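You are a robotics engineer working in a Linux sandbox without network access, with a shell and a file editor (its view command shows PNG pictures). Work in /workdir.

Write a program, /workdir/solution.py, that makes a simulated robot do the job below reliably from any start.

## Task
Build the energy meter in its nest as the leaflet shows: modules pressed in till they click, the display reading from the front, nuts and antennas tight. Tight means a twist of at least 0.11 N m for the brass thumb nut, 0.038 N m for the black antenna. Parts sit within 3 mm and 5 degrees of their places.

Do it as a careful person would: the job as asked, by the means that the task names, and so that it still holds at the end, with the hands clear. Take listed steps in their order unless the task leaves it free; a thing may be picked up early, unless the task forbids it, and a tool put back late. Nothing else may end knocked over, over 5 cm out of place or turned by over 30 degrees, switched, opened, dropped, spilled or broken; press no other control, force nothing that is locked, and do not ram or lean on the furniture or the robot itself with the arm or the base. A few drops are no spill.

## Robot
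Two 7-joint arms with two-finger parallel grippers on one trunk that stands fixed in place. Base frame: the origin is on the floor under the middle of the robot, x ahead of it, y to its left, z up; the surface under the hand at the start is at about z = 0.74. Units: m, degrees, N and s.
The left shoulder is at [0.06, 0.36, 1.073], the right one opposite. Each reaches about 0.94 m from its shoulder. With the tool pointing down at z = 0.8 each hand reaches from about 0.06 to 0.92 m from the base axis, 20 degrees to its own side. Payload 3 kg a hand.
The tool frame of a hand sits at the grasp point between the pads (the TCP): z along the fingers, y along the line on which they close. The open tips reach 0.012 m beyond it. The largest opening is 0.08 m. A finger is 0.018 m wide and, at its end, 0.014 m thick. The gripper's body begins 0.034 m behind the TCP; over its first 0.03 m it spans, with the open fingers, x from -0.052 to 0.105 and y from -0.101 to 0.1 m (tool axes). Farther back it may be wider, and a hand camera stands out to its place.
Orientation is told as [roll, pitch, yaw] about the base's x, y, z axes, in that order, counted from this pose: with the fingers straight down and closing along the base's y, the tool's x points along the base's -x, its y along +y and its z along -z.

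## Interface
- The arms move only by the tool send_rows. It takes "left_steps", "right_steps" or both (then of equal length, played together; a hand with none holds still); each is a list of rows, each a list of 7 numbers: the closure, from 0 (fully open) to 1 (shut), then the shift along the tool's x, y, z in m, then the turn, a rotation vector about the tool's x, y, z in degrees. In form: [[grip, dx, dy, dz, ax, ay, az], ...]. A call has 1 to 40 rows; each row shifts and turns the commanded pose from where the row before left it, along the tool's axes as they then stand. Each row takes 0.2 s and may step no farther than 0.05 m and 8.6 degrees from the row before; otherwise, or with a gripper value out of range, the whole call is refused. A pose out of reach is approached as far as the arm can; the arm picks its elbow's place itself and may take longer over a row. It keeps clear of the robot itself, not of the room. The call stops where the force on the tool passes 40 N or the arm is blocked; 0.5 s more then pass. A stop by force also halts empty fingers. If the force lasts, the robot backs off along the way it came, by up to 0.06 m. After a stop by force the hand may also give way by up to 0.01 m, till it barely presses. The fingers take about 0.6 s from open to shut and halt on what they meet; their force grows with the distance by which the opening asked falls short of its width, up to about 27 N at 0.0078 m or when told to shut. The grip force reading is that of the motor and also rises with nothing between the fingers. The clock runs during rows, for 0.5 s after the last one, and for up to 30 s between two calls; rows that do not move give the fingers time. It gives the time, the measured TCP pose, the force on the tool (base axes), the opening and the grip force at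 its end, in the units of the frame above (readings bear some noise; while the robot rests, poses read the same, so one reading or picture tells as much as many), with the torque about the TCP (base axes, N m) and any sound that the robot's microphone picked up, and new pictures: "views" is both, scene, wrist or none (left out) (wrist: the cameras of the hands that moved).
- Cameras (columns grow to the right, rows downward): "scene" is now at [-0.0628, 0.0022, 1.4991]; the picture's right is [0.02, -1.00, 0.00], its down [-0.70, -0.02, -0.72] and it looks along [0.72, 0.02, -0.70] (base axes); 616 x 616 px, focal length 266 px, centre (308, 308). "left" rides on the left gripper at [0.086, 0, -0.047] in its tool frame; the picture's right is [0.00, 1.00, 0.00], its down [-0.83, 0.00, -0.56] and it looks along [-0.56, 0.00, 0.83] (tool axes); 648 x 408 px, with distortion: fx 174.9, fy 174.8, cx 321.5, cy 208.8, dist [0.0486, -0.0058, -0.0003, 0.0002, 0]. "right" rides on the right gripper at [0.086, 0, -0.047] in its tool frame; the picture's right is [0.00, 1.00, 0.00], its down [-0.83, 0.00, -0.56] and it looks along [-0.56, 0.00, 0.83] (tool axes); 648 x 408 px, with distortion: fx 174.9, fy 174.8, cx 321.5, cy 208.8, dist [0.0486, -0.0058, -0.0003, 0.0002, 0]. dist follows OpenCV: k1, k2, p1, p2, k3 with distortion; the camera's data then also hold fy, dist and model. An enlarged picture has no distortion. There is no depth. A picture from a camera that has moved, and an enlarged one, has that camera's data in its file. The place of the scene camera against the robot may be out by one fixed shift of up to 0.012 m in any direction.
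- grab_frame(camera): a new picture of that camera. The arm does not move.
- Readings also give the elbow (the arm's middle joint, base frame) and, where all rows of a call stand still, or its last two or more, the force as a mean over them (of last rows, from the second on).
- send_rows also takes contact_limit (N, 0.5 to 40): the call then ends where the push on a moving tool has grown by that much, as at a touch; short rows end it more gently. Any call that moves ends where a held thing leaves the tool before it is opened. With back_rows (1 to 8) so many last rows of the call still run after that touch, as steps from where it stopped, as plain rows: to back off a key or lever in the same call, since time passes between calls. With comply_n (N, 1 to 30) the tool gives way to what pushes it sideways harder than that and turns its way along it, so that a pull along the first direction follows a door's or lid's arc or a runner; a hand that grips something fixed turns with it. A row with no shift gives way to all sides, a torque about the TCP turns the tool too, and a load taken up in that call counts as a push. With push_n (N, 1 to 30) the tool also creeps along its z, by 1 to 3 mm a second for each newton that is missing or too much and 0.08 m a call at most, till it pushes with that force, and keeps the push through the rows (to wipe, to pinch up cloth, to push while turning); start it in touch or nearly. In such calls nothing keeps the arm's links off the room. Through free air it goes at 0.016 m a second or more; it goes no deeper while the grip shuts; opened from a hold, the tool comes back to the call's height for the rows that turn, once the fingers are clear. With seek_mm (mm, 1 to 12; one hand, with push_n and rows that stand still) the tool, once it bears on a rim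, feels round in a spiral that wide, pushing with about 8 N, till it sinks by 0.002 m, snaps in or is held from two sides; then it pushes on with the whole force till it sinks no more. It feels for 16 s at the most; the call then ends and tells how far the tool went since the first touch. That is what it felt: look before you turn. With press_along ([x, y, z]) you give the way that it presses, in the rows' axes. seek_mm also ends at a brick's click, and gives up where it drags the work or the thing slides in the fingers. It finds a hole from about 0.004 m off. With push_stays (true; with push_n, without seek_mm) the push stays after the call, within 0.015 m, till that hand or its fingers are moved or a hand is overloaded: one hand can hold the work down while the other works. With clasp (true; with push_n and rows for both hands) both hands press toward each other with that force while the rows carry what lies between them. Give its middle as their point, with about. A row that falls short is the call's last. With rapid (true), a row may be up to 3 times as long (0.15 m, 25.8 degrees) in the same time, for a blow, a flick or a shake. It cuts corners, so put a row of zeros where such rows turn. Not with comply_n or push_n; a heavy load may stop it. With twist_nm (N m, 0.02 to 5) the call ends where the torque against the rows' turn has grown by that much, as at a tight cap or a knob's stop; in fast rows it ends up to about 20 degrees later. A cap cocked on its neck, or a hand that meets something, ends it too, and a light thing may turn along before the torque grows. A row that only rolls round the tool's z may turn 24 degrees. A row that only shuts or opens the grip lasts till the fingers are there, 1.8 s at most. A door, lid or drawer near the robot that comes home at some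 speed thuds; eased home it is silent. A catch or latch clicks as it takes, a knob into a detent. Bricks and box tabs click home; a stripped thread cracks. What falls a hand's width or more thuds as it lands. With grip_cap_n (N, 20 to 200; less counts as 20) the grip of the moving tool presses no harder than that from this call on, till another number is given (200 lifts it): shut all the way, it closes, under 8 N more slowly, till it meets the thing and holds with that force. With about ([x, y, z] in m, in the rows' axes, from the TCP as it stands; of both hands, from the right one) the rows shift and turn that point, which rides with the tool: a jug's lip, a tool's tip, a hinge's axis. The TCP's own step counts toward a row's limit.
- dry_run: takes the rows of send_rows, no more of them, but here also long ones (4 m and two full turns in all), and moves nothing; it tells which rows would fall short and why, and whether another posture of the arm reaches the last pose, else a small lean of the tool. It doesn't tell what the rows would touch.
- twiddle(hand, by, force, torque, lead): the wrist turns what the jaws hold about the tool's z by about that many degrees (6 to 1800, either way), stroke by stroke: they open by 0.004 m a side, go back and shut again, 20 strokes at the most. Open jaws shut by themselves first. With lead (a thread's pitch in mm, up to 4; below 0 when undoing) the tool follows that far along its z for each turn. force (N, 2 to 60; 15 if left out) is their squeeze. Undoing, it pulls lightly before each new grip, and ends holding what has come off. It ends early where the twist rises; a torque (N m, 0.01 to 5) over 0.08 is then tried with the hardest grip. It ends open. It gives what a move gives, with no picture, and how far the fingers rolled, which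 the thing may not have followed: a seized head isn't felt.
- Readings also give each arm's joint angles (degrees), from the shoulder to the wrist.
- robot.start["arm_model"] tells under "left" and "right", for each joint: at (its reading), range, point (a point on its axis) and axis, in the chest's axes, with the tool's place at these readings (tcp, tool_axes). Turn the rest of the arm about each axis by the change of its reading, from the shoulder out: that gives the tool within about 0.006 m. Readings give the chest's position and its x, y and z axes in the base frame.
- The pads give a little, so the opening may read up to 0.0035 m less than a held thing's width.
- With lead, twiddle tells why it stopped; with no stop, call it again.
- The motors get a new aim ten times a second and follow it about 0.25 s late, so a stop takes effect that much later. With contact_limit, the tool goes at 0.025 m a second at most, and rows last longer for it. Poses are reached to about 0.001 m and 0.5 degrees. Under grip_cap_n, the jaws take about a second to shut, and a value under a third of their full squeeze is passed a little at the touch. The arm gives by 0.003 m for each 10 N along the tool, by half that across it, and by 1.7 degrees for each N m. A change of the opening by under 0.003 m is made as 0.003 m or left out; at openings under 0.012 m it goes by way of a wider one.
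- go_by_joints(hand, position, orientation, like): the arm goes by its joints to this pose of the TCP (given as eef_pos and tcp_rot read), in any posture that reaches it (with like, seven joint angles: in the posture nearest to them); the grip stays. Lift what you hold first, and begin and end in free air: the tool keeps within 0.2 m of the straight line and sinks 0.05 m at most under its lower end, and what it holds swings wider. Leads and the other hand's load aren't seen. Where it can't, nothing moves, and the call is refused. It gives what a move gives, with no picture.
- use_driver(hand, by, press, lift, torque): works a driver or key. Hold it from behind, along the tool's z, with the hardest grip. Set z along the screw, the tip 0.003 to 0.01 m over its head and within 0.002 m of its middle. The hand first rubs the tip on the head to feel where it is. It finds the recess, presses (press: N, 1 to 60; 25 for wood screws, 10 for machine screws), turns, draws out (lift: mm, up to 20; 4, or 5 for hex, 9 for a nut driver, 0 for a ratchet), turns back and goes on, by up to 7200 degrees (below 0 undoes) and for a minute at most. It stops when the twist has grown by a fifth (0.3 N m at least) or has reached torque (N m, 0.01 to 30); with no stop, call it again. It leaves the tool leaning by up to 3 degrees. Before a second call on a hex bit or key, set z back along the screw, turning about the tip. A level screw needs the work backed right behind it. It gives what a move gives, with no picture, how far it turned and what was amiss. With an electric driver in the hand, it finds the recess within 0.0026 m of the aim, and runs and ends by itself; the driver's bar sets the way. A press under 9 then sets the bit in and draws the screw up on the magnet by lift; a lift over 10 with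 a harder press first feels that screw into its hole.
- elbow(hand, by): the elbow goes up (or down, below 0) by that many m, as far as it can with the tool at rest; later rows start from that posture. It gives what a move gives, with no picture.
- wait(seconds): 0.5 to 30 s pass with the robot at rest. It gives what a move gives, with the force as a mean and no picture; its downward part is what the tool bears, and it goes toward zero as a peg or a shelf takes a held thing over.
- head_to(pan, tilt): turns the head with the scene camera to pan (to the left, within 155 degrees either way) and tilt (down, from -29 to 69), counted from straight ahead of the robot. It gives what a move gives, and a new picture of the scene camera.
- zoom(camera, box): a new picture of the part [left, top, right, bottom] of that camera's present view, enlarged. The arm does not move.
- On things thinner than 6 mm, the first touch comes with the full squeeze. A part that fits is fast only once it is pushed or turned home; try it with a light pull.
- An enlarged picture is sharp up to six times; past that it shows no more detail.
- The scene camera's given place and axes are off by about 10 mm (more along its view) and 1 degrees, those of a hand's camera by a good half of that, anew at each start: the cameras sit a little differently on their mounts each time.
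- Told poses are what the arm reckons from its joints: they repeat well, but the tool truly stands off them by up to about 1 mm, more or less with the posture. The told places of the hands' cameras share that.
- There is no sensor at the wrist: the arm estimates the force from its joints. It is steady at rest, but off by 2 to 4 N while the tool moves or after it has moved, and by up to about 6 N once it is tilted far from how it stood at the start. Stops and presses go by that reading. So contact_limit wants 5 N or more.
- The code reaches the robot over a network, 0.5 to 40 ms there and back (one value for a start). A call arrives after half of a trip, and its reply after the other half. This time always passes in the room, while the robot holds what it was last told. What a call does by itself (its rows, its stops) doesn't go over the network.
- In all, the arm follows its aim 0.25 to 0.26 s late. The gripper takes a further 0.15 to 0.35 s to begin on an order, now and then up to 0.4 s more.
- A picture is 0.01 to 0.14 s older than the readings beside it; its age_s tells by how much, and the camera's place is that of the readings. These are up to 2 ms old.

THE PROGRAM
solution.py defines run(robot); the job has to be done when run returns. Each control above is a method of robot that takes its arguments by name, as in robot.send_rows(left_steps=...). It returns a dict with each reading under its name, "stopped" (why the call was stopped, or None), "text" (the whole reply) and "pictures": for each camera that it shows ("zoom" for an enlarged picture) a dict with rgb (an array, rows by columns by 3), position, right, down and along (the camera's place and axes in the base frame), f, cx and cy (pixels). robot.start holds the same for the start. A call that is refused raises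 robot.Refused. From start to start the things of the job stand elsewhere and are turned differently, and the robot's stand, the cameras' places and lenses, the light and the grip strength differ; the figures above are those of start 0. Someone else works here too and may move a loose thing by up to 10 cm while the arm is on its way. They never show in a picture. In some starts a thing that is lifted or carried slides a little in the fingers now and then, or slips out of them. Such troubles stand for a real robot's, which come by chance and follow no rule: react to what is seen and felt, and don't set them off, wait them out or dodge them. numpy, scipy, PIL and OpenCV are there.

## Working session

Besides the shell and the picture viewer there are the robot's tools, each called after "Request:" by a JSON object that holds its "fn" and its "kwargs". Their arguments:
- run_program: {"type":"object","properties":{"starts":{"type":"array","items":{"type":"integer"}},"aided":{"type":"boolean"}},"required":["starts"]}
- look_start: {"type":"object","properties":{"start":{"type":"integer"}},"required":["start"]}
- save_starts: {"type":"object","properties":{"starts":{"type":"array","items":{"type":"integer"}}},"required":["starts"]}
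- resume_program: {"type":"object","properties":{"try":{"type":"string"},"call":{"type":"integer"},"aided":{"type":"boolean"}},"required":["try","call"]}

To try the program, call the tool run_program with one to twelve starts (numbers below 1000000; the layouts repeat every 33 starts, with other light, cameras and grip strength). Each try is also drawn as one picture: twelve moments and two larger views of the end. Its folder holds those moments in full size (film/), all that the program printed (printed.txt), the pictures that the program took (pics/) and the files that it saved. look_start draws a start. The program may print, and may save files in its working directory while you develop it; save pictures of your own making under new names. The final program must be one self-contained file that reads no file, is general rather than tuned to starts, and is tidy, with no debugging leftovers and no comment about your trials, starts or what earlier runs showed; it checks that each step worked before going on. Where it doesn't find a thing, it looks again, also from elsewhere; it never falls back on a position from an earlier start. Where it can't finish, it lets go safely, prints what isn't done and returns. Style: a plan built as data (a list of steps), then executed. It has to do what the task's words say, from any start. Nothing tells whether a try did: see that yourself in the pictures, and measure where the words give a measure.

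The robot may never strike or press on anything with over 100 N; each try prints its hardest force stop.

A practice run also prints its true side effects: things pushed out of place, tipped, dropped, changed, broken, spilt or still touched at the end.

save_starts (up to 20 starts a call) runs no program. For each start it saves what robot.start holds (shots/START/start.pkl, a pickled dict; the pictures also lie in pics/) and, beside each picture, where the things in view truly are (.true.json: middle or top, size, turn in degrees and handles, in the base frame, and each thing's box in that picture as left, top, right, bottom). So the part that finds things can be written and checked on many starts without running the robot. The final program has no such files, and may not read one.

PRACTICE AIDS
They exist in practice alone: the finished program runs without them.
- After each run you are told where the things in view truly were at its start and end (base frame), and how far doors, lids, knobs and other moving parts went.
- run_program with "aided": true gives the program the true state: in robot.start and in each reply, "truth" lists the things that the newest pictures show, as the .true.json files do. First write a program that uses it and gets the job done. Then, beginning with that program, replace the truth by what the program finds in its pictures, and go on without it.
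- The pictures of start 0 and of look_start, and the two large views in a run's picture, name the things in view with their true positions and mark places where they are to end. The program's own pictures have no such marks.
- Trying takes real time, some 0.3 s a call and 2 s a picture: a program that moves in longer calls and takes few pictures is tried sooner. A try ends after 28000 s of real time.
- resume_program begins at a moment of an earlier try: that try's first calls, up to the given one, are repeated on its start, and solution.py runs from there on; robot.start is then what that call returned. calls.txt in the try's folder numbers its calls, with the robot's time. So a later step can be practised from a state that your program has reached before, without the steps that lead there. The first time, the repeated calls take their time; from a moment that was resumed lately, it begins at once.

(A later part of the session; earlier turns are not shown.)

Request:
{"fn": "run_program", "kwargs": {"starts": [32,31,27,16,34,36,38,40,42,0,2,4]}}

```text
start 32: the program ran to its end; ended at 285 s after 205 calls; force stops 0; side effects: none; picture: runs/029_start32/film.png
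truly, at the start (base frame, m): green power board middle [0.46, 0.238, 0.753], turned -43.0 degrees; purple logic board middle [0.49, 0.006, 0.752], turned -124.0 degrees; white meter cover middle [0.645, 0.259, 0.757], turned 105.0 degrees; cream spacer middle [0.65, -0.324, 0.76], turned 166.0 degrees; cream spacer middle [0.807, -0.114, 0.752], turned -55.0 degrees; cream spacer middle [0.679, -0.378, 0.752], turned 143.0 degrees; cream spacer middle [0.714, -0.259, 0.76], turned 59.0 degrees; black supply module middle [0.725, -0.18, 0.756], turned 143.0 degrees; blue transformer middle [0.74, 0.083, 0.755], turned 180.0 degrees; blue transformer middle [0.643, -0.219, 0.755], turned 118.0 degrees; blue transformer middle [0.61, -0.368, 0.751], turned -93.0 degrees; display module middle [0.68, -0.195, 0.754], turned -90.0 degrees; brown radio module middle [0.664, -0.273, 0.754], turned 89.0 degrees; brass thumb nut middle [0.56, -0.165, 0.754], turned -90.0 degrees; brass thumb nut middle [0.569, -0.21, 0.754], turned -155.0 degrees; brass thumb nut middle [0.56, -0.269, 0.754], turned -90.0 degrees
truly, at the end (base frame, m): green power board middle [0.431, 0.144, 0.748], turned 7.0 degrees; purple logic board middle [0.49, 0.006, 0.752], turned -124.0 degrees; white meter cover middle [0.645, 0.259, 0.757], turned 105.0 degrees; cream spacer middle [0.65, -0.324, 0.76], turned 166.0 degrees; cream spacer middle [0.807, -0.114, 0.752], turned -55.0 degrees; cream spacer middle [0.679, -0.378, 0.752], turned 143.0 degrees; cream spacer middle [0.714, -0.259, 0.76], turned 59.0 degrees; black supply module middle [0.725, -0.18, 0.756], turned 143.0 degrees; blue transformer middle [0.74, 0.083, 0.755], turned 180.0 degrees; blue transformer middle [0.643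, -0.219, 0.755], turned 118.0 degrees; blue transformer middle [0.61, -0.368, 0.751], turned -93.0 degrees; display module middle [0.68, -0.195, 0.754], turned -90.0 degrees; brown radio module middle [0.664, -0.273, 0.754], turned 89.0 degrees; brass thumb nut middle [0.56, -0.165, 0.754], turned -90.0 degrees; brass thumb nut middle [0.569, -0.21, 0.754], turned -155.0 degrees; brass thumb nut middle [0.56, -0.269, 0.754], turned -90.0 degrees
lay power board: the fingers do not get down to the power board
lay power board: the power board is not where it was seen
lay power board: can't multiply sequence by non-int of type 'numpy.bool'
lay power board: can't multiply sequence by non-int of type 'numpy.bool'
lay power board: can't multiply sequence by non-int of type 'numpy.bool'
lay power board: can't multiply sequence by non-int of type 'numpy.bool'
lay power board: can't multiply sequence by non-int of type 'numpy.bool'
lay power board: can't multiply sequence by non-int of type 'numpy.bool'
lay power board: can't multiply sequence by non-int of type 'numpy.bool'
lay power board: can't multiply sequence by non-int of type 'numpy.bool'
lay power board: can't multiply sequence by non-int of type 'numpy.bool'
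lay power board: can't multiply sequence by non-int of type 'numpy.bool'
lay power board: can't multiply sequence by non-int of type 'numpy.bool'
lay power board: can't multiply sequence by non-int of type 'numpy.bool'

start 31: the program ran to its end; ended at 2208 s after 1410 calls; force stops 0; side effects: none; picture: runs/029_start31/film.png
truly, at the start (base frame, m): green power board middle [0.784, 0.267, 0.765], turned 170.0 degrees; purple logic board middle [0.541, -0.038, 0.752], turned 1.0 degrees; white meter cover middle [0.533, 0.097, 0.753], turned 28.0 degrees; cream spacer middle [0.882, -0.25, 0.752], turned 129.0 degrees; cream spacer middle [0.688, -0.328, 0.76], turned -156.0 degrees; cream spacer middle [0.849, -0.093, 0.752], turned -84.0 degrees; cream spacer middle [0.847, -0.3, 0.746], turned -90.0 degrees; black supply module middle [0.797, -0.175, 0.756], turned -90.0 degrees; blue transformer middle [0.56, -0.171, 0.747], turned -8.0 degrees; blue transformer middle [0.922, -0.253, 0.747], turned -169.0 degrees; blue transformer middle [0.795, -0.087, 0.755], turned 112.0 degrees; display module middle [0.73, -0.195, 0.754], turned -90.0 degrees; brown radio module middle [0.73, -0.265, 0.754], turned -90.0 degrees; brass thumb nut middle [0.601, -0.148, 0.754], turned -54.0 degrees; brass thumb nut middle [0.61, -0.217, 0.754], turned -90.0 degrees; brass thumb nut middle [0.61, -0.269, 0.754], turned -90.0 degrees
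truly, at the end (base frame, m): green power board middle [0.694, -0.011, 0.77], turned -90.0 degrees; purple logic board middle [0.54, -0.038, 0.752], turned 1.0 degrees; white meter cover middle [0.533, 0.097, 0.753], turned 28.0 degrees; cream spacer middle [0.882, -0.25, 0.752], turned 129.0 degrees; cream spacer middle [0.688, -0.328, 0.76], turned -156.0 degrees; cream spacer middle [0.716, 0.069, 0.776], turned 174.0 degrees; cream spacer middle [0.847, -0.3, 0.746], turned -90.0 degrees; black supply module middle [0.694, 0.043, 0.772], turned -90.0 degrees; blue transformer middle [0.694, -0.013, 0.773], turned 90.0 degrees; blue transformer middle [0.694, -0.037, 0.773], turned 90.0 degrees; blue transformer middle [0.694, 0.011, 0.773], turned 90.0 degrees; display module middle [0.808, -0.206, 0.754], turned -80.0 degrees; brown radio module middle [0.73, -0.265, 0.754], turned -90.0 degrees; brass thumb nut middle [0.601, -0.148, 0.754], turned -54.0 degrees; brass thumb nut middle [0.61, -0.217, 0.754], turned -90.0 degrees; brass thumb nut middle [0.61, -0.269, 0.754], turned -90.0 degrees
lay spacer: the spacer is not where it was seen
lay spacer: the spacer is not where it was seen
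lay spacer: the spacer has been moved
lay spacer: the fingers do not get down to the spacer
lay spacer: the fingers do not get down to the spacer
lay spacer: the fingers do not get down to the spacer
lay spacer: the fingers missed the spacer
lay spacer: the fingers missed the spacer
lay spacer: the spacer has been moved
lay spacer: the spacer has been moved

start 27: the program ran to its end; ended at 2708 s after 1234 calls; force stops 0; side effects: none; picture: runs/029_start27/film.png
truly, at the start (base frame, m): green power board middle [0.728, 0.231, 0.765], turned 95.0 degrees; purple logic board middle [0.647, 0.27, 0.763], turned -90.0 degrees; white meter cover middle [0.482, 0.205, 0.753], turned 41.0 degrees; cream spacer middle [0.862, -0.29, 0.752], turned 37.0 degrees; cream spacer middle [0.824, -0.212, 0.752], turned 118.0 degrees; cream spacer middle [0.484, -0.282, 0.752], turned -15.0 degrees; cream spacer middle [0.757, -0.238, 0.76], turned 22.0 degrees; black supply module middle [0.747, -0.125, 0.756], turned -90.0 degrees; blue transformer middle [0.783, -0.06, 0.755], turned 4.0 degrees; blue transformer middle [0.707, -0.326, 0.747], turned 48.0 degrees; blue transformer middle [0.656, -0.276, 0.755], turned 163.0 degrees; display module middle [0.68, -0.145, 0.754], turned -90.0 degrees; brown radio module middle [0.68, -0.215, 0.754], turned -90.0 degrees; brass thumb nut middle [0.568, -0.102, 0.754], turned -154.0 degrees; brass thumb nut middle [0.572, -0.175, 0.754], turned -119.0 degrees; brass thumb nut middle [0.56, -0.219, 0.754], turned -90.0 degrees
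truly, at the end (base frame, m): green power board middle [0.644, 0.04, 0.77], turned -90.0 degrees; purple logic board middle [0.645, 0.039, 0.794], turned -90.0 degrees; white meter cover middle [0.644, 0.055, 0.798], turned -90.0 degrees; cream spacer middle [0.623, -0.01, 0.775], turned 165.0 degrees; cream spacer middle [0.623, 0.12, 0.775], turned -30.0 degrees; cream spacer middle [0.665, -0.01, 0.776], turned -3.0 degrees; cream spacer middle [0.665, 0.12, 0.775], turned 9.0 degrees; black supply module middle [0.644, 0.094, 0.772], turned -90.0 degrees; blue transformer middle [0.644, 0.062, 0.773], turned -90.0 degrees; blue transformer middle [0.644, 0.014, 0.773], turned -90.0 degrees; blue transformer middle [0.644, 0.038, 0.773], turned -90.0 degrees; display module middle [0.645, 0.087, 0.796], turned -90.0 degrees; brown radio module middle [0.645, 0.017, 0.796], turned -90.0 degrees; brass thumb nut middle [0.665, 0.12, 0.813], turned -139.0 degrees; brass thumb nut middle [0.623, 0.12, 0.813], turned 17.0 degrees; brass thumb nut middle [0.665, -0.01, 0.813], turned -138.0 degrees
press transformer: the right arm was stopped: stopped in row 10 (right hand): the held thing left the tool; the commanded pose is now the measured one
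lay spacer: the right arm was stopped: stopped in row 35 (right hand): the held thing left the tool; the commanded pose is now the measured one
screw thumb nut: the right arm was stopped: stopped in row 5 (right hand): the held thing left the tool; the commanded pose is now the measured one

start 16: the program ran to its end; ended at 2410 s after 1060 calls; force stops 0; side effects: none; picture: runs/029_start16/film.png
truly, at the start (base frame, m): green power board middle [0.735, 0.27, 0.765], turned -90.0 degrees; purple logic board middle [0.494, 0.091, 0.752], turned 0.0 degrees; white meter cover middle [0.427, 0.258, 0.749], turned 65.0 degrees; cream spacer middle [0.825, -0.232, 0.752], turned 170.0 degrees; cream spacer middle [0.717, -0.212, 0.76], turned 31.0 degrees; cream spacer middle [0.798, -0.072, 0.746], turned 88.0 degrees; cream spacer middle [0.774, -0.3, 0.76], turned -71.0 degrees; black supply module middle [0.747, -0.125, 0.756], turned -90.0 degrees; blue transformer middle [0.638, -0.325, 0.747], turned -171.0 degrees; blue transformer middle [0.443, -0.129, 0.747], turned 173.0 degrees; blue transformer middle [0.698, -0.287, 0.755], turned -169.0 degrees; display module middle [0.663, -0.133, 0.754], turned 112.0 degrees; brown radio module middle [0.68, -0.215, 0.754], turned -90.0 degrees; brass thumb nut middle [0.56, -0.115, 0.754], turned -90.0 degrees; brass thumb nut middle [0.542, -0.16, 0.754], turned 81.0 degrees; brass thumb nut middle [0.56, -0.219, 0.754], turned -90.0 degrees
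truly, at the end (base frame, m): green power board middle [0.645, 0.041, 0.77], turned -90.0 degrees; purple logic board middle [0.644, 0.039, 0.794], turned -90.0 degrees; white meter cover middle [0.644, 0.055, 0.798], turned -90.0 degrees; cream spacer middle [0.665, -0.011, 0.775], turned 169.0 degrees; cream spacer middle [0.624, 0.12, 0.775], turned -176.0 degrees; cream spacer middle [0.665, 0.119, 0.775], turned 85.0 degrees; cream spacer middle [0.624, -0.01, 0.775], turned 155.0 degrees; black supply module middle [0.645, 0.095, 0.772], turned -90.0 degrees; blue transformer middle [0.645, 0.015, 0.773], turned 90.0 degrees; blue transformer middle [0.645, 0.039, 0.773], turned 90.0 degrees; display module middle [0.644, 0.087, 0.796], turned -90.0 degrees; brown radio module middle [0.644, 0.017, 0.796], turned -90.0 degrees; brass thumb nut middle [0.665, 0.12, 0.813], turned -167.0 degrees; brass thumb nut middle [0.623, 0.12, 0.813], turned -143.0 degrees; brass thumb nut middle [0.665, -0.01, 0.813], turned 21.0 degrees; brass thumb nut middle [0.623, -0.01, 0.813], turned -13.0 degrees
press transformer: the transformer has been moved

start 34: the program ran to its end; ended at 2228 s after 911 calls; force stops 0; side effects: none; picture: runs/029_start34/film.png
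truly, at the start (base frame, m): green power board middle [0.499, 0.175, 0.754], turned -142.0 degrees; purple logic board middle [0.569, 0.392, 0.759], turned -27.0 degrees; white meter cover middle [0.446, 0.001, 0.749], turned 99.0 degrees; cream spacer middle [0.8, 0.104, 0.752], turned 51.0 degrees; cream spacer middle [0.674, -0.17, 0.76], turned 63.0 degrees; cream spacer middle [0.448, -0.11, 0.752], turned -143.0 degrees; cream spacer middle [0.637, -0.057, 0.76], turned -17.0 degrees; black supply module middle [0.747, -0.025, 0.756], turned -90.0 degrees; blue transformer middle [0.771, 0.067, 0.755], turned -98.0 degrees; blue transformer middle [0.754, -0.166, 0.755], turned -105.0 degrees; blue transformer middle [0.855, -0.148, 0.747], turned 61.0 degrees; display module middle [0.678, -0.033, 0.754], turned 81.0 degrees; brown radio module middle [0.68, -0.115, 0.754], turned -90.0 degrees; brass thumb nut middle [0.56, -0.015, 0.754], turned -90.0 degrees; brass thumb nut middle [0.547, -0.052, 0.754], turned 65.0 degrees; brass thumb nut middle [0.56, -0.119, 0.754], turned -90.0 degrees
truly, at the end (base frame, m): green power board middle [0.645, 0.139, 0.77], turned -90.0 degrees; purple logic board middle [0.644, 0.139, 0.794], turned -90.0 degrees; white meter cover middle [0.644, 0.154, 0.798], turned -90.0 degrees; cream spacer middle [0.665, 0.09, 0.775], turned -129.0 degrees; cream spacer middle [0.623, 0.089, 0.775], turned -112.0 degrees; cream spacer middle [0.624, 0.219, 0.775], turned -110.0 degrees; black supply module middle [0.645, 0.193, 0.772], turned -90.0 degrees; blue transformer middle [0.645, 0.161, 0.773], turned -90.0 degrees; blue transformer middle [0.645, 0.137, 0.773], turned -90.0 degrees; blue transformer middle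 [0.645, 0.113, 0.773], turned -90.0 degrees; display module middle [0.644, 0.187, 0.796], turned -90.0 degrees; brown radio module middle [0.644, 0.117, 0.796], turned -90.0 degrees; brass thumb nut middle [0.665, 0.219, 0.813], turned 127.0 degrees; brass thumb nut middle [0.623, 0.219, 0.813], turned -127.0 degrees; brass thumb nut middle [0.665, 0.089, 0.813], turned 16.0 degrees; brass thumb nut middle [0.623, 0.089, 0.813], turned -44.0 degrees

start 36: the program ran to its end; ended at 2328 s after 1003 calls; force stops 0; side effects: none; picture: runs/029_start36/film.png
truly, at the start (base frame, m): green power board middle [0.736, 0.371, 0.765], turned -93.0 degrees; purple logic board middle [0.647, 0.32, 0.763], turned -90.0 degrees; white meter cover middle [0.515, 0.207, 0.753], turned 139.0 degrees; cream spacer middle [0.835, -0.201, 0.752], turned -120.0 degrees; cream spacer middle [0.396, -0.195, 0.752], turned -133.0 degrees; cream spacer middle [0.817, -0.244, 0.752], turned 87.0 degrees; cream spacer middle [0.65, -0.258, 0.76], turned -71.0 degrees; black supply module middle [0.747, -0.075, 0.756], turned -90.0 degrees; blue transformer middle [0.594, -0.133, 0.755], turned 104.0 degrees; blue transformer middle [0.634, -0.214, 0.755], turned -177.0 degrees; blue transformer middle [0.782, -0.196, 0.755], turned 10.0 degrees; display module middle [0.68, -0.095, 0.754], turned -90.0 degrees; brown radio module middle [0.691, -0.179, 0.754], turned 162.0 degrees; brass thumb nut middle [0.56, -0.065, 0.754], turned -90.0 degrees; brass thumb nut middle [0.56, -0.117, 0.754], turned -90.0 degrees; brass thumb nut middle [0.56, -0.169, 0.754], turned -90.0 degrees
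truly, at the end (base frame, m): green power board middle [0.645, 0.09, 0.77], turned -90.0 degrees; purple logic board middle [0.644, 0.09, 0.794], turned -90.0 degrees; white meter cover middle [0.645, 0.106, 0.798], turned -90.0 degrees; cream spacer middle [0.666, 0.17, 0.775], turned -151.0 degrees; cream spacer middle [0.624, 0.041, 0.775], turned -27.0 degrees; cream spacer middle [0.666, 0.041, 0.775], turned -27.0 degrees; cream spacer middle [0.624, 0.17, 0.775], turned 121.0 degrees; black supply module middle [0.645, 0.144, 0.772], turned -90.0 degrees; blue transformer middle [0.645, 0.112, 0.773], turned -90.0 degrees; blue transformer middle [0.645, 0.064, 0.773], turned -90.0 degrees; blue transformer middle [0.645, 0.088, 0.773], turned -90.0 degrees; display module middle [0.644, 0.138, 0.796], turned -91.0 degrees; brown radio module middle [0.644, 0.068, 0.796], turned -90.0 degrees; brass thumb nut middle [0.666, 0.171, 0.813], turned 152.0 degrees; brass thumb nut middle [0.624, 0.171, 0.813], turned -143.0 degrees; brass thumb nut middle [0.666, 0.041, 0.813], turned -142.0 degrees
press transformer: the transformer has been moved
lay spacer: the right arm was stopped: stopped in row 6 (right hand): the held thing left the tool; the commanded pose is now the measured one

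start 38: the program ran to its end; ended at 1178 s after 847 calls; force stops 0; side effects: none; picture: runs/029_start38/film.png
truly, at the start (base frame, m): green power board middle [0.735, 0.27, 0.765], turned -90.0 degrees; purple logic board middle [0.647, 0.27, 0.763], turned -90.0 degrees; white meter cover middle [0.469, 0.239, 0.753], turned 38.0 degrees; cream spacer middle [0.76, -0.044, 0.76], turned -87.0 degrees; cream spacer middle [0.737, -0.214, 0.76], turned -91.0 degrees; cream spacer middle [0.741, -0.171, 0.76], turned 127.0 degrees; cream spacer middle [0.65, -0.238, 0.76], turned -96.0 degrees; black supply module middle [0.748, -0.106, 0.756], turned 9.0 degrees; blue transformer middle [0.797, -0.042, 0.751], turned 0.0 degrees; blue transformer middle [0.872, -0.229, 0.747], turned 85.0 degrees; blue transformer middle [0.8, -0.127, 0.747], turned 172.0 degrees; display module middle [0.68, -0.145, 0.754], turned -90.0 degrees; brown radio module middle [0.68, -0.215, 0.754], turned -90.0 degrees; brass thumb nut middle [0.56, -0.115, 0.754], turned -90.0 degrees; brass thumb nut middle [0.56, -0.167, 0.754], turned -90.0 degrees; brass thumb nut middle [0.56, -0.219, 0.754], turned -90.0 degrees
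truly, at the end (base frame, m): green power board middle [0.646, 0.039, 0.77], turned -90.0 degrees; purple logic board middle [0.645, 0.039, 0.794], turned -90.0 degrees; white meter cover middle [0.406, 0.223, 0.749], turned -29.0 degrees; cream spacer middle [0.666, 0.12, 0.776], turned -59.0 degrees; cream spacer middle [0.667, -0.01, 0.776], turned -116.0 degrees; cream spacer middle [0.623, 0.12, 0.776], turned -54.0 degrees; cream spacer middle [0.624, -0.01, 0.776], turned -67.0 degrees; black supply module middle [0.646, 0.093, 0.772], turned -90.0 degrees; blue transformer middle [0.646, 0.037, 0.773], turned 90.0 degrees; blue transformer middle [0.646, 0.013, 0.773], turned -90.0 degrees; blue transformer middle [0.646, 0.061, 0.773], turned -90.0 degrees; display module middle [0.645, 0.087, 0.796], turned -90.0 degrees; brown radio module middle [0.645, 0.017, 0.796], turned -90.0 degrees; brass thumb nut middle [0.56, -0.115, 0.754], turned -90.0 degrees; brass thumb nut middle [0.56, -0.167, 0.754], turned -90.0 degrees; brass thumb nut middle [0.56, -0.219, 0.754], turned -90.0 degrees
press transformer: the left arm was stopped: stopped in row 5 (left hand): the held thing left the tool; the commanded pose is now the measured one
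lay spacer: the spacer is not where it was seen
lay cover: the cover has been moved
lay cover: can't multiply sequence by non-int of type 'numpy.bool'
lay cover: can't multiply sequence by non-int of type 'numpy.bool'
lay cover: can't multiply sequence by non-int of type 'numpy.bool'
lay cover: can't multiply sequence by non-int of type 'numpy.bool'
lay cover: can't multiply sequence by non-int of type 'numpy.bool'
lay cover: can't multiply sequence by non-int of type 'numpy.bool'
lay cover: can't multiply sequence by non-int of type 'numpy.bool'
lay cover: can't multiply sequence by non-int of type 'numpy.bool'
lay cover: can't multiply sequence by non-int of type 'numpy.bool'
lay cover: can't multiply sequence by non-int of type 'numpy.bool'
lay cover: can't multiply sequence by non-int of type 'numpy.bool'
lay cover: can't multiply sequence by non-int of type 'numpy.bool'
lay cover: can't multiply sequence by non-int of type 'numpy.bool'

start 40: the program ran to its end; ended at 1515 s after 993 calls; force stops 0; side effects: none; picture: runs/029_start40/film.png
truly, at the start (base frame, m): green power board middle [0.69, 0.391, 0.765], turned 94.0 degrees; purple logic board middle [0.532, 0.425, 0.754], turned -54.0 degrees; white meter cover middle [0.447, 0.15, 0.749], turned 107.0 degrees; cream spacer middle [0.813, -0.221, 0.752], turned 69.0 degrees; cream spacer middle [0.417, -0.105, 0.752], turned 68.0 degrees; cream spacer middle [0.416, -0.023, 0.752], turned 77.0 degrees; cream spacer middle [0.781, -0.204, 0.76], turned 143.0 degrees; black supply module middle [0.747, -0.025, 0.756], turned -90.0 degrees; blue transformer middle [0.536, -0.216, 0.753], turned -90.0 degrees; blue transformer middle [0.758, 0.014, 0.755], turned -105.0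 degrees; blue transformer middle [0.85, -0.114, 0.747], turned 60.0 degrees; display module middle [0.68, -0.045, 0.754], turned -90.0 degrees; brown radio module middle [0.68, -0.115, 0.754], turned -90.0 degrees; brass thumb nut middle [0.56, -0.015, 0.754], turned -90.0 degrees; brass thumb nut middle [0.574, -0.07, 0.754], turned -72.0 degrees; brass thumb nut middle [0.56, -0.119, 0.754], turned -90.0 degrees
truly, at the end (base frame, m): green power board middle [0.644, 0.141, 0.77], turned -90.0 degrees; purple logic board middle [0.53, 0.427, 0.754], turned -54.0 degrees; white meter cover middle [0.447, 0.15, 0.749], turned 107.0 degrees; cream spacer middle [0.623, 0.09, 0.776], turned 82.0 degrees; cream spacer middle [0.624, 0.22, 0.776], turned 82.0 degrees; cream spacer middle [0.665, 0.22, 0.776], turned 76.0 degrees; cream spacer middle [0.666, 0.09, 0.776], turned 50.0 degrees; black supply module middle [0.644, 0.195, 0.772], turned -90.0 degrees; blue transformer middle [0.644, 0.115, 0.773], turned -90.0 degrees; blue transformer middle [0.644, 0.163, 0.773], turned 90.0 degrees; blue transformer middle [0.644, 0.139, 0.773], turned -90.0 degrees; display module middle [0.68, -0.045, 0.754], turned -90.0 degrees; brown radio module middle [0.68, -0.115, 0.754], turned -90.0 degrees; brass thumb nut middle [0.56, -0.015, 0.754], turned -90.0 degrees; brass thumb nut middle [0.574, -0.07, 0.754], turned -72.0 degrees; brass thumb nut middle [0.56, -0.119, 0.754], turned -90.0 degrees
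press transformer: the transformer has been moved
press transformer: the left arm was stopped: stopped in row 13 (left hand): the held thing left the tool; the commanded pose is now the measured one
press transformer: the right arm was stopped: stopped in row 20 (right hand): the held thing left the tool; the commanded pose is now the measured one
lay spacer: the spacer is not where it was seen
lay spacer: the spacer has been moved
lay spacer: the right arm was stopped: stopped in row 17 (right hand): the held thing left the tool; the commanded pose is now the measured one
lay logic board: the left arm was stopped: stopped in row 5 (left hand): the held thing left the tool; the commanded pose is now the measured one
lay logic board: can't multiply sequence by non-int of type 'numpy.bool'
lay logic board: can't multiply sequence by non-int of type 'numpy.bool'
lay logic board: can't multiply sequence by non-int of type 'numpy.bool'
lay logic board: can't multiply sequence by non-int of type 'numpy.bool'
lay logic board: can't multiply sequence by non-int of type 'numpy.bool'
lay logic board: can't multiply sequence by non-int of type 'numpy.bool'
lay logic board: can't multiply sequence by non-int of type 'numpy.bool'
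lay logic board: can't multiply sequence by non-int of type 'numpy.bool'
lay logic board: can't multiply sequence by non-int of type 'numpy.bool'
lay logic board: can't multiply sequence by non-int of type 'numpy.bool'
lay logic board: can't multiply sequence by non-int of type 'numpy.bool'
lay logic board: can't multiply sequence by non-int of type 'numpy.bool'
lay logic board: can't multiply sequence by non-int of type 'numpy.bool'

start 42: the program ran to its end; ended at 2412 s after 1041 calls; force stops 0; side effects: none; picture: runs/029_start42/film.png
truly, at the start (base frame, m): green power board middle [0.714, 0.286, 0.765], turned 54.0 degrees; purple logic board middle [0.538, 0.3, 0.754], turned -84.0 degrees; white meter cover middle [0.505, 0.064, 0.753], turned 83.0 degrees; cream spacer middle [0.903, -0.19, 0.752], turned 146.0 degrees; cream spacer middle [0.763, -0.322, 0.746], turned -1.0 degrees; cream spacer middle [0.867, -0.286, 0.752], turned 125.0 degrees; cream spacer middle [0.764, -0.234, 0.76], turned 2.0 degrees; black supply module middle [0.747, -0.125, 0.756], turned -90.0 degrees; blue transformer middle [0.861, -0.169, 0.747], turned -154.0 degrees; blue transformer middle [0.495, -0.244, 0.747], turned -32.0 degrees; blue transformer middle [0.678, -0.254, 0.755], turned 114.0 degrees; display module middle [0.68, -0.145, 0.754], turned -90.0 degrees; brown radio module middle [0.68, -0.215, 0.754], turned -90.0 degrees; brass thumb nut middle [0.543, -0.108, 0.754], turned 56.0 degrees; brass thumb nut middle [0.56, -0.167, 0.754], turned -90.0 degrees; brass thumb nut middle [0.56, -0.219, 0.754], turned -90.0 degrees
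truly, at the end (base frame, m): green power board middle [0.644, 0.04, 0.77], turned -90.0 degrees; purple logic board middle [0.645, 0.039, 0.794], turned -90.0 degrees; white meter cover middle [0.644, 0.054, 0.798], turned -90.0 degrees; cream spacer middle [0.623, 0.119, 0.775], turned -32.0 degrees; cream spacer middle [0.666, -0.01, 0.775], turned 5.0 degrees; cream spacer middle [0.624, -0.01, 0.775], turned 67.0 degrees; cream spacer middle [0.666, 0.12, 0.775], turned -15.0 degrees; black supply module middle [0.644, 0.094, 0.772], turned -90.0 degrees; blue transformer middle [0.644, 0.038, 0.773], turned -90.0 degrees; blue transformer middle [0.644, 0.014, 0.773], turned -90.0 degrees; blue transformer middle [0.644, 0.062, 0.773], turned -90.0 degrees; display module middle [0.645, 0.087, 0.796], turned -90.0 degrees; brown radio module middle [0.645, 0.017, 0.796], turned -90.0 degrees; brass thumb nut middle [0.665, 0.12, 0.813], turned -49.0 degrees; brass thumb nut middle [0.623, 0.12, 0.813], turned -96.0 degrees; brass thumb nut middle [0.666, -0.01, 0.813], turned 86.0 degrees

start 0: the program ran to its end; ended at 1677 s after 1160 calls; force stops 0; side effects: none; picture: runs/029_start0/film.png
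truly, at the start (base frame, m): green power board middle [0.735, 0.22, 0.765], turned -90.0 degrees; purple logic board middle [0.599, 0.212, 0.76], turned 33.0 degrees; white meter cover middle [0.505, 0.0, 0.753], turned 59.0 degrees; cream spacer middle [0.473, -0.211, 0.752], turned -94.0 degrees; cream spacer middle [0.835, -0.285, 0.752], turned 55.0 degrees; cream spacer middle [0.674, -0.352, 0.76], turned -150.0 degrees; cream spacer middle [0.714, -0.331, 0.76], turned -146.0 degrees; black supply module middle [0.747, -0.175, 0.756], turned -90.0 degrees; blue transformer middle [0.781, 0.034, 0.755], turned 16.0 degrees; blue transformer middle [0.545, -0.375, 0.749], turned -119.0 degrees; blue transformer middle [0.635, -0.286, 0.755], turned 115.0 degrees; display module middle [0.674, -0.176, 0.754], turned -54.0 degrees; brown radio module middle [0.68, -0.265, 0.754], turned -90.0 degrees; brass thumb nut middle [0.56, -0.165, 0.754], turned -90.0 degrees; brass thumb nut middle [0.56, -0.217, 0.754], turned -90.0 degrees; brass thumb nut middle [0.56, -0.269, 0.754], turned -90.0 degrees
truly, at the end (base frame, m): green power board middle [0.644, -0.011, 0.77], turned -90.0 degrees; purple logic board middle [0.65, -0.01, 0.82], turned -90.0 degrees; white meter cover middle [0.355, -0.151, 0.749], turned 60.0 degrees; cream spacer middle [0.666, 0.07, 0.776], turned 132.0 degrees; cream spacer middle [0.666, -0.06, 0.776], turned 114.0 degrees; cream spacer middle [0.624, -0.06, 0.776], turned -164.0 degrees; cream spacer middle [0.623, 0.07, 0.776], turned -41.0 degrees; black supply module middle [0.644, 0.043, 0.772], turned -90.0 degrees; blue transformer middle [0.644, 0.011, 0.773], turned -90.0 degrees; blue transformer middle [0.644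, -0.037, 0.773], turned -90.0 degrees; blue transformer middle [0.644, -0.013, 0.773], turned 90.0 degrees; display module middle [0.674, -0.176, 0.754], turned -54.0 degrees; brown radio module middle [0.68, -0.265, 0.754], turned -90.0 degrees; brass thumb nut middle [0.56, -0.165, 0.754], turned -90.0 degrees; brass thumb nut middle [0.56, -0.217, 0.754], turned -90.0 degrees; brass thumb nut middle [0.56, -0.269, 0.754], turned -90.0 degrees
lay power board: the power board has turned in the fingers
lay power board: the power board has slipped from the fingers
press supply module: the supply module has slipped from the fingers
press supply module: the fingers do not get down to the supply module
press supply module: the supply module has been moved
press supply module: the supply module has been moved
press supply module: the supply module has turned in the fingers
press transformer: the transformer has slipped from the fingers
press transformer: the right arm was stopped: stopped in row 16 (right hand): the held thing left the tool; the commanded pose is now the measured one
press transformer: the right arm was stopped: stopped in row 13 (right hand): the held thing left the tool; the commanded pose is now the measured one
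lay spacer: the spacer has slipped from the fingers
lay spacer: the spacer has slipped from the fingers
lay logic board: the logic board has slipped from the fingers
lay logic board: can't multiply sequence by non-int of type 'numpy.bool'
lay logic board: can't multiply sequence by non-int of type 'numpy.bool'
lay logic board: can't multiply sequence by non-int of type 'numpy.bool'
lay logic board: can't multiply sequence by non-int of type 'numpy.bool'
lay logic board: can't multiply sequence by non-int of type 'numpy.bool'
lay logic board: can't multiply sequence by non-int of type 'numpy.bool'
lay logic board: can't multiply sequence by non-int of type 'numpy.bool'
lay logic board: can't multiply sequence by non-int of type 'numpy.bool'
lay logic board: can't multiply sequence by non-int of type 'numpy.bool'
lay logic board: can't multiply sequence by non-int of type 'numpy.bool'
lay logic board: can't multiply sequence by non-int of type 'numpy.bool'
lay logic board: can't multiply sequence by non-int of type 'numpy.bool'
lay logic board: can't multiply sequence by non-int of type 'numpy.bool'

start 2: the program ran to its end; ended at 320 s after 227 calls; force stops 0; side effects: none; picture: runs/029_start2/film.png
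truly, at the start (base frame, m): green power board middle [0.785, 0.22, 0.765], turned -90.0 degrees; purple logic board middle [0.604, 0.245, 0.754], turned -32.0 degrees; white meter cover middle [0.544, 0.042, 0.753], turned 46.0 degrees; cream spacer middle [0.429, -0.258, 0.752], turned 32.0 degrees; cream spacer middle [0.716, -0.301, 0.76], turned -115.0 degrees; cream spacer middle [0.654, -0.176, 0.76], turned 89.0 degrees; cream spacer middle [0.862, -0.291, 0.752], turned 99.0 degrees; black supply module middle [0.797, -0.175, 0.756], turned -90.0 degrees; blue transformer middle [0.65, -0.308, 0.755], turned -56.0 degrees; blue transformer middle [0.622, -0.375, 0.747], turned -49.0 degrees; blue transformer middle [0.684, -0.353, 0.755], turned -96.0 degrees; display module middle [0.73, -0.195, 0.754], turned -90.0 degrees; brown radio module middle [0.747, -0.257, 0.754], turned 115.0 degrees; brass thumb nut middle [0.61, -0.165, 0.754], turned -90.0 degrees; brass thumb nut middle [0.61, -0.217, 0.754], turned -90.0 degrees; brass thumb nut middle [0.61, -0.269, 0.754], turned -90.0 degrees
truly, at the end (base frame, m): green power board middle [0.701, -0.01, 0.822], turned -90.0 degrees; purple logic board middle [0.604, 0.245, 0.754], turned -32.0 degrees; white meter cover middle [0.544, 0.042, 0.753], turned 46.0 degrees; cream spacer middle [0.429, -0.258, 0.752], turned 32.0 degrees; cream spacer middle [0.716, -0.301, 0.76], turned -115.0 degrees; cream spacer middle [0.654, -0.176, 0.76], turned 89.0 degrees; cream spacer middle [0.862, -0.291, 0.752], turned 99.0 degrees; black supply module middle [0.797, -0.175, 0.756], turned -90.0 degrees; blue transformer middle [0.65, -0.308, 0.755], turned -58.0 degrees; blue transformer middle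 [0.622, -0.375, 0.747], turned -49.0 degrees; blue transformer middle [0.684, -0.353, 0.755], turned -96.0 degrees; display module middle [0.73, -0.195, 0.754], turned -90.0 degrees; brown radio module middle [0.747, -0.257, 0.754], turned 115.0 degrees; brass thumb nut middle [0.61, -0.165, 0.754], turned -90.0 degrees; brass thumb nut middle [0.61, -0.217, 0.754], turned -90.0 degrees; brass thumb nut middle [0.61, -0.269, 0.754], turned -90.0 degrees
lay power board: the power board has slipped from the fingers
lay power board: can't multiply sequence by non-int of type 'numpy.bool'
lay power board: can't multiply sequence by non-int of type 'numpy.bool'
lay power board: can't multiply sequence by non-int of type 'numpy.bool'
lay power board: can't multiply sequence by non-int of type 'numpy.bool'
lay power board: can't multiply sequence by non-int of type 'numpy.bool'
lay power board: can't multiply sequence by non-int of type 'numpy.bool'
lay power board: can't multiply sequence by non-int of type 'numpy.bool'
lay power board: can't multiply sequence by non-int of type 'numpy.bool'
lay power board: can't multiply sequence by non-int of type 'numpy.bool'
lay power board: can't multiply sequence by non-int of type 'numpy.bool'
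lay power board: can't multiply sequence by non-int of type 'numpy.bool'
lay power board: can't multiply sequence by non-int of type 'numpy.bool'
lay power board: can't multiply sequence by non-int of type 'numpy.bool'

start 4: the program ran to its end; ended at 1683 s after 987 calls; force stops 15, the hardest at 52 N; side effects: em cover is still touched; em nut is still touched; picture: runs/029_start4/film.png
truly, at the start (base frame, m): green power board middle [0.604, 0.259, 0.762], turned -2.0 degrees; purple logic board middle [0.583, 0.338, 0.76], turned 1.0 degrees; white meter cover middle [0.47, 0.156, 0.753], turned -172.0 degrees; cream spacer middle [0.626, -0.25, 0.76], turned -156.0 degrees; cream spacer middle [0.806, -0.098, 0.752], turned -169.0 degrees; cream spacer middle [0.838, -0.164, 0.752], turned -152.0 degrees; cream spacer middle [0.816, -0.213, 0.752], turned -63.0 degrees; black supply module middle [0.726, -0.084, 0.756], turned 176.0 degrees; blue transformer middle [0.734, -0.233, 0.755], turned -107.0 degrees; blue transformer middle [0.612, -0.089, 0.755], turned 61.0 degrees; blue transformer middle [0.877, -0.163, 0.747], turned -9.0 degrees; display module middle [0.68, -0.095, 0.754], turned -90.0 degrees; brown radio module middle [0.68, -0.165, 0.754], turned -90.0 degrees; brass thumb nut middle [0.56, -0.065, 0.754], turned -90.0 degrees; brass thumb nut middle [0.56, -0.117, 0.754], turned -90.0 degrees; brass thumb nut middle [0.56, -0.169, 0.754], turned -90.0 degrees
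truly, at the end (base frame, m): green power board middle [0.446, 0.137, 0.762], turned -99.0 degrees; purple logic board middle [0.445, 0.136, 0.786], turned -99.0 degrees; white meter cover middle [0.447, 0.152, 0.79], turned -99.0 degrees; cream spacer middle [0.459, 0.084, 0.767], turned -45.0 degrees; cream spacer middle [0.477, 0.213, 0.768], turned 17.0 degrees; cream spacer middle [0.436, 0.219, 0.768], turned 61.0 degrees; cream spacer middle [0.417, 0.091, 0.767], turned 105.0 degrees; black supply module middle [0.454, 0.191, 0.764], turned -98.0 degrees; blue transformer middle [0.445, 0.135, 0.765], turned 82.0 degrees; blue transformer middle [0.449, 0.159, 0.765], turned 81.0 degrees; blue transformer middle [0.442, 0.111, 0.765], turned 81.0 degrees; display module middle [0.452, 0.184, 0.788], turned -99.0 degrees; brown radio module middle [0.441, 0.115, 0.788], turned -99.0 degrees; brass thumb nut middle [0.478, 0.213, 0.805], turned 138.0 degrees; brass thumb nut middle [0.436, 0.219, 0.805], turned -15.0 degrees; brass thumb nut middle [0.441, 0.09, 0.811], turned 128.0 degrees
N (the readings are from after the stop); the commanded pose is now the measured one
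screw thumb nut: the left arm was stopped: stopped in row 5 (left hand): the force on the tool passed its limit at 40 N (the readings are from after the stop); the commanded pose is now the measured one
screw thumb nut: the left arm was stopped: stopped in row 5 (left hand): the force on the tool passed its limit at 40 N (the readings are from after the stop); the commanded pose is now the measured one
screw thumb nut: the left arm was stopped: stopped in row 5 (left hand): the force on the tool passed its limit at 40 N (the readings are from after the stop); the commanded pose is now the measured one
screw thumb nut: the left arm was stopped: stopped in row 5 (left hand): the force on the tool passed its limit at 40 N (the readings are from after the stop); the commanded pose is now the measured one
screw thumb nut: the left arm was stopped: stopped in row 5 (left hand): the force on the tool passed its limit at 45 N (the readings are from after the stop); the commanded pose is now the measured one
screw thumb nut: the left arm was stopped: stopped in row 5 (left hand): the force on the tool passed its limit at 40 N (the readings are from after the stop); the commanded pose is now the measured one
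screw thumb nut: the left arm was stopped: stopped in row 5 (left hand): the force on the tool passed its limit at 40 N (the readings are from after the stop); the commanded pose is now the measured one
screw thumb nut: the left arm was stopped: stopped in row 5 (left hand): the force on the tool passed its limit at 40 N (the readings are from after the stop); the commanded pose is now the measured one
screw thumb nut: the left arm was stopped: stopped in row 5 (left hand): the force on the tool passed its limit at 40 N (the readings are from after the stop); the commanded pose is now the measured one
withdraw: the left arm was stopped: stopped in row 5 (left hand): the force on the tool passed its limit at 40 N (the readings are from after the stop); the commanded pose is now the measured one
withdraw: the left arm was stopped: stopped in row 5 (left hand): the force on the tool passed its limit at 40 N (the readings are from after the stop); the commanded pose is now the measured one
withdraw: the left arm was stopped: stopped in row 5 (left hand): the force on the tool passed its limit at 40 N (the readings are from after the stop); the commanded pose is now the measured one
```

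```bash
cd /workdir/dev; for r in /workdir/runs/029_*; do echo $r $(grep -c . $r/log.txt) "$(tail -1 $r/log.txt | cut -c1-100)" $(grep RESULT $r/log.txt); done; grep -n "STEP\|FORCED\|!! [a-z]" /workdir/runs/029_start4/log.txt | cut -c1-150 | head -50
```

```text
/workdir/runs/029_start0 686 1158 2900s RESULT False 1158 2900s RESULT False
/workdir/runs/029_start16 510 1058 5882s RESULT True 1058 5882s RESULT True
/workdir/runs/029_start2 265  225  819s RESULT False 225 819s RESULT False
/workdir/runs/029_start27 572 1232 6203s RESULT True 1232 6203s RESULT True
/workdir/runs/029_start31 527 1411 3509s !! TIME
/workdir/runs/029_start32 261  203  791s RESULT False 203 791s RESULT False
/workdir/runs/029_start34 443  909 5798s RESULT True 909 5798s RESULT True
/workdir/runs/029_start36 477 1001 5783s RESULT True 1001 5783s RESULT True
/workdir/runs/029_start38 569  845 2251s RESULT False 845 2251s RESULT False
/workdir/runs/029_start4 496  987 4139s !! withdraw: the left arm was stopped: stopped in row 5 (left hand): the force on the too 975 4081s RESULT False
/workdir/runs/029_start40 594  991 2652s RESULT False 991 2652s RESULT False
/workdir/runs/029_start42 503 1039 5952s RESULT True 1039 5952s RESULT True
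2:   0    0s STEP 0 take bearings
26:  51  102s STEP 1 survey
39:  60  472s STEP 2 set aside antenna
53: 106  608s STEP 3 lay power board
81: 143  700s STEP 4 press supply module
94: 171  787s STEP 5 press transformer
128: 240  971s STEP 6 press transformer
159: 326 1143s   FORCED DROP press transformer 3
160: 329 1148s !! press transformer: the transformer has slipped from the fingers 
176: 363 1225s STEP 7 press transformer
213: 441 1402s STEP 8 lay spacer
236: 500 1537s STEP 9 lay spacer
259: 559 1658s STEP 10 lay spacer
282: 621 1779s STEP 11 lay spacer
293: 648 1833s   FORCED DROP lay spacer 0
294: 651 1839s !! lay spacer: the spacer has slipped from the fingers 
297: 657 1844s STEP 12 lay logic board
320: 688 1899s   FORCED DROP lay logic board 0
321: 691 1903s !! lay logic board: the logic board has slipped from the fingers 
324: 697 1912s STEP 13 press display
339: 727 2016s STEP 14 press radio module
352: 753 2143s STEP 15 lay cover
374: 781 2193s   FORCED DROP lay cover 0
375: 784 2199s !! lay cover: the cover has slipped from the fingers 
378: 790 2205s STEP 16 screw thumb nut
396: 827 3113s STEP 17 screw thumb nut
414: 862 3730s STEP 18 screw thumb nut
423: 885 3765s   FORCED DROP screw thumb nut 0
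424: 888 3770s !! screw thumb nut: the thumb nut has slipped from the fingers 
436: 927 3839s !! screw thumb nut: the thumb nut has turned in the fingers 
438: 931 3868s !! screw thumb nut: the left arm was stopped: stopped in row 11 (left hand): the force on the tool passed its limit at 52 N (the readin
442: 935 3892s !! screw thumb nut: the left arm was stopped: stopped in row 5 (left hand): the force on the tool passed its limit at 40 N (the reading
446: 939 3908s !! screw thumb nut: the left arm was stopped: stopped in row 5 (left hand): the force on the tool passed its limit at 40 N (the reading
450: 943 3922s !! screw thumb nut: the left arm was stopped: stopped in row 5 (left hand): the force on the tool passed its limit at 40 N (the reading
454: 947 3942s !! screw thumb nut: the left arm was stopped: stopped in row 5 (left hand): the force on the tool passed its limit at 40 N (the reading
458: 951 3961s !! screw thumb nut: the left arm was stopped: stopped in row 5 (left hand): the force on the tool passed its limit at 40 N (the reading
462: 955 3979s !! screw thumb nut: the left arm was stopped: stopped in row 5 (left hand): the force on the tool passed its limit at 40 N (the reading
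466: 959 4001s !! screw thumb nut: the left arm was stopped: stopped in row 5 (left hand): the force on the tool passed its limit at 45 N (the reading
470: 963 4020s !! screw thumb nut: the left arm was stopped: stopped in row 5 (left hand): the force on the tool passed its limit at 40 N (the reading
474: 967 4038s !! screw thumb nut: the left arm was stopped: stopped in row 5 (left hand): the force on the tool passed its limit at 40 N (the reading
478: 971 4060s !! screw thumb nut: the left arm was stopped: stopped in row 5 (left hand): the force on the tool passed its limit at 40 N (the reading
482: 975 4081s !! screw thumb nut: the left arm was stopped: stopped in row 5 (left hand): the force on the tool passed its limit at 40 N (the reading
488: 979 4101s !! withdraw: the left arm was stopped: stopped in row 5 (left hand): the force on the tool passed its limit at 40 N (the readings are f
492: 983 4120s !! withdraw: the left arm was stopped: stopped in row 5 (left hand): the force on the tool passed its limit at 40 N (the readings are f
496: 987 4139s !! withdraw: the left arm was stopped: stopped in row 5 (left hand): the force on the tool passed its limit at 40 N (the readings are f
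```

View /workdir/runs/029_start4/film.png

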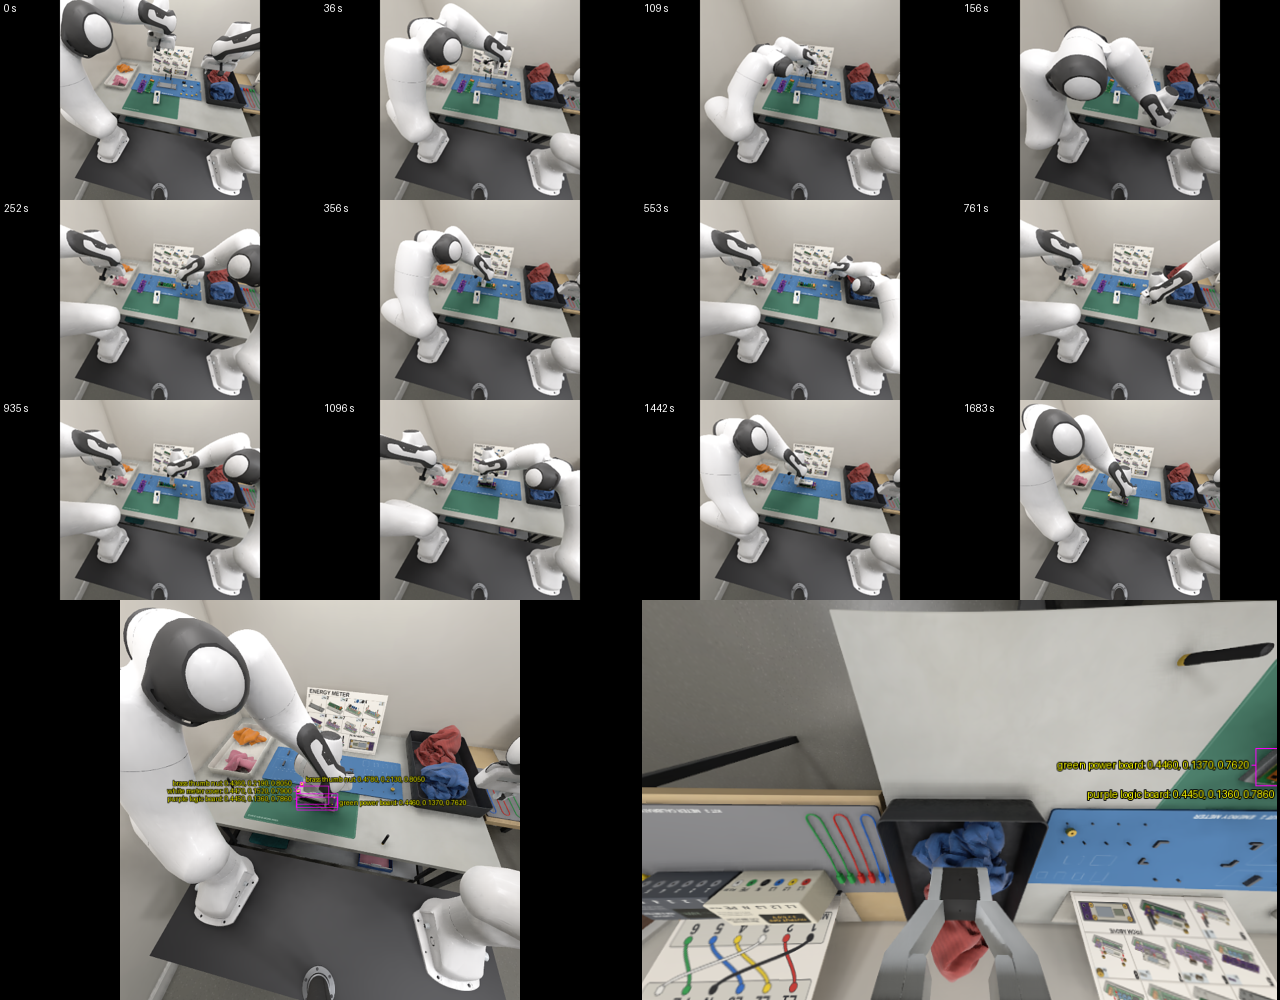

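```bash
cd /workdir/dev; W=220 ./lq 029_start4 862 936; echo; W=200 ./lq 029_start4 640 700
```

```text
862 STEP 18 screw nut
866 locate nut 0.77 [560.5 -168.9 754.3] y0 t0 
866 plan 0s left [560.5 -168.9 765.1] [45 0 -0] > [666.3 40.5 824.1] [-90 0 0] w 18 last True cost 1.3
872 refine nut 0.79 [560.5 -169.1 754.7] y0 t0 
881 hold nut 0.97 [666.4 40.4 826.8] y-135.2 t0.2 
884 home [665.8 40.3 823.9] [-90 0.2 -0 ]
885 FORCED DROP screw nut 0
888 !! screw nut: the thumb nut has slipped from the fingers 
894 detect nut 1s 0.81 0.78
902 detect nut 2s 0.79 0.78 0.65
906 locate nut 0.44 [666.2 41.8 813.1] y-0 t0 
911 TRI nut 2 0.65 [666 39.9 818.1] y0 t0.5 
911 plan 0s left [666 39.9 827.1] [15 -0 -0] > [666.3 40.5 822.1] [15 0 0] w 18 last True cost 1.1
917 refine nut 0.81 [665.9 39.8 818.6] y-0 t0 
926 hold nut 0.86 [666.1 39.8 825.8] y-0.2 t4 
927 !! screw nut: the thumb nut has turned in the fingers 
931  {} [446.8 86.5 811.8] gap 16.3 stops so far: 1, the hardest at 52 N|r11 the force on the tool passed its limit at 52 N (the readings are from after the stop)
931 !! screw nut: the left arm was stopped: r11 the force on the tool passed its limit at 52 N (the readings are from after the stop); 
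932  wait stops so far: 1, the hardest at 52 N
933  {} [447.1 86.6 859 ] gap 16 stops so far: 1, the hardest at 52 N
935  {} [444.3 88.4 813.8] gap 16.3 stops so far: 2, the hardest at 52 N|r5 the force on the tool passed its limit at 40 N (the readings are from after the stop)
935 !! screw nut: the left arm was stopped: r5 the force on the tool passed its limit at 40 N (the readings are from after the stop); 
936  wait stops so far: 2, the hardest at 52 N

644 hold spacer 0.79 [625 40.3 831.4] y180 t0 
647 home [624.6 40.1 785.5] [90.1 0 -0 ]
648 FORCED DROP lay spacer 0
651 !! lay spacer: the spacer has slipped from the fingers 
657 slid_hom spacer 0.50 [625.1 39.9 775.2] y-90 t0 
657 STEP 12 lay logic board
663 locate_b logic board 0.55 [583.3 339 755.7] y0.9 t11.3 
663 locate logic board 0.55 [583.3 339 755.7] y0.9 t11.3 
663 plan 0s left [573.3 335.7 771.5] [0.9 -0.3 -11.3] > [645.2 100.4 804.8] [-90 0 0] w 12.6 last True cost 1.9
669 refine logic board 0.54 [583.2 338.8 755.1] y0.9 t11.2 
679 hold logic board 0.86 [536 89.7 834.3] y-90 t0.8 
685 hold logic board 0.89 [646.1 89.8 820.9] y-90.2 t0.5 
687 home [645.3 100.6 805.8] [-89.7 0.2 -1.3]
688 FORCED DROP lay logic board 0
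691 !! lay logic board: the logic board has slipped from the fingers 
697 slid_hom logic board 0.58 [646.3 91.2 789.4] y-89.8 t0.2 
697 STEP 13 press display
```

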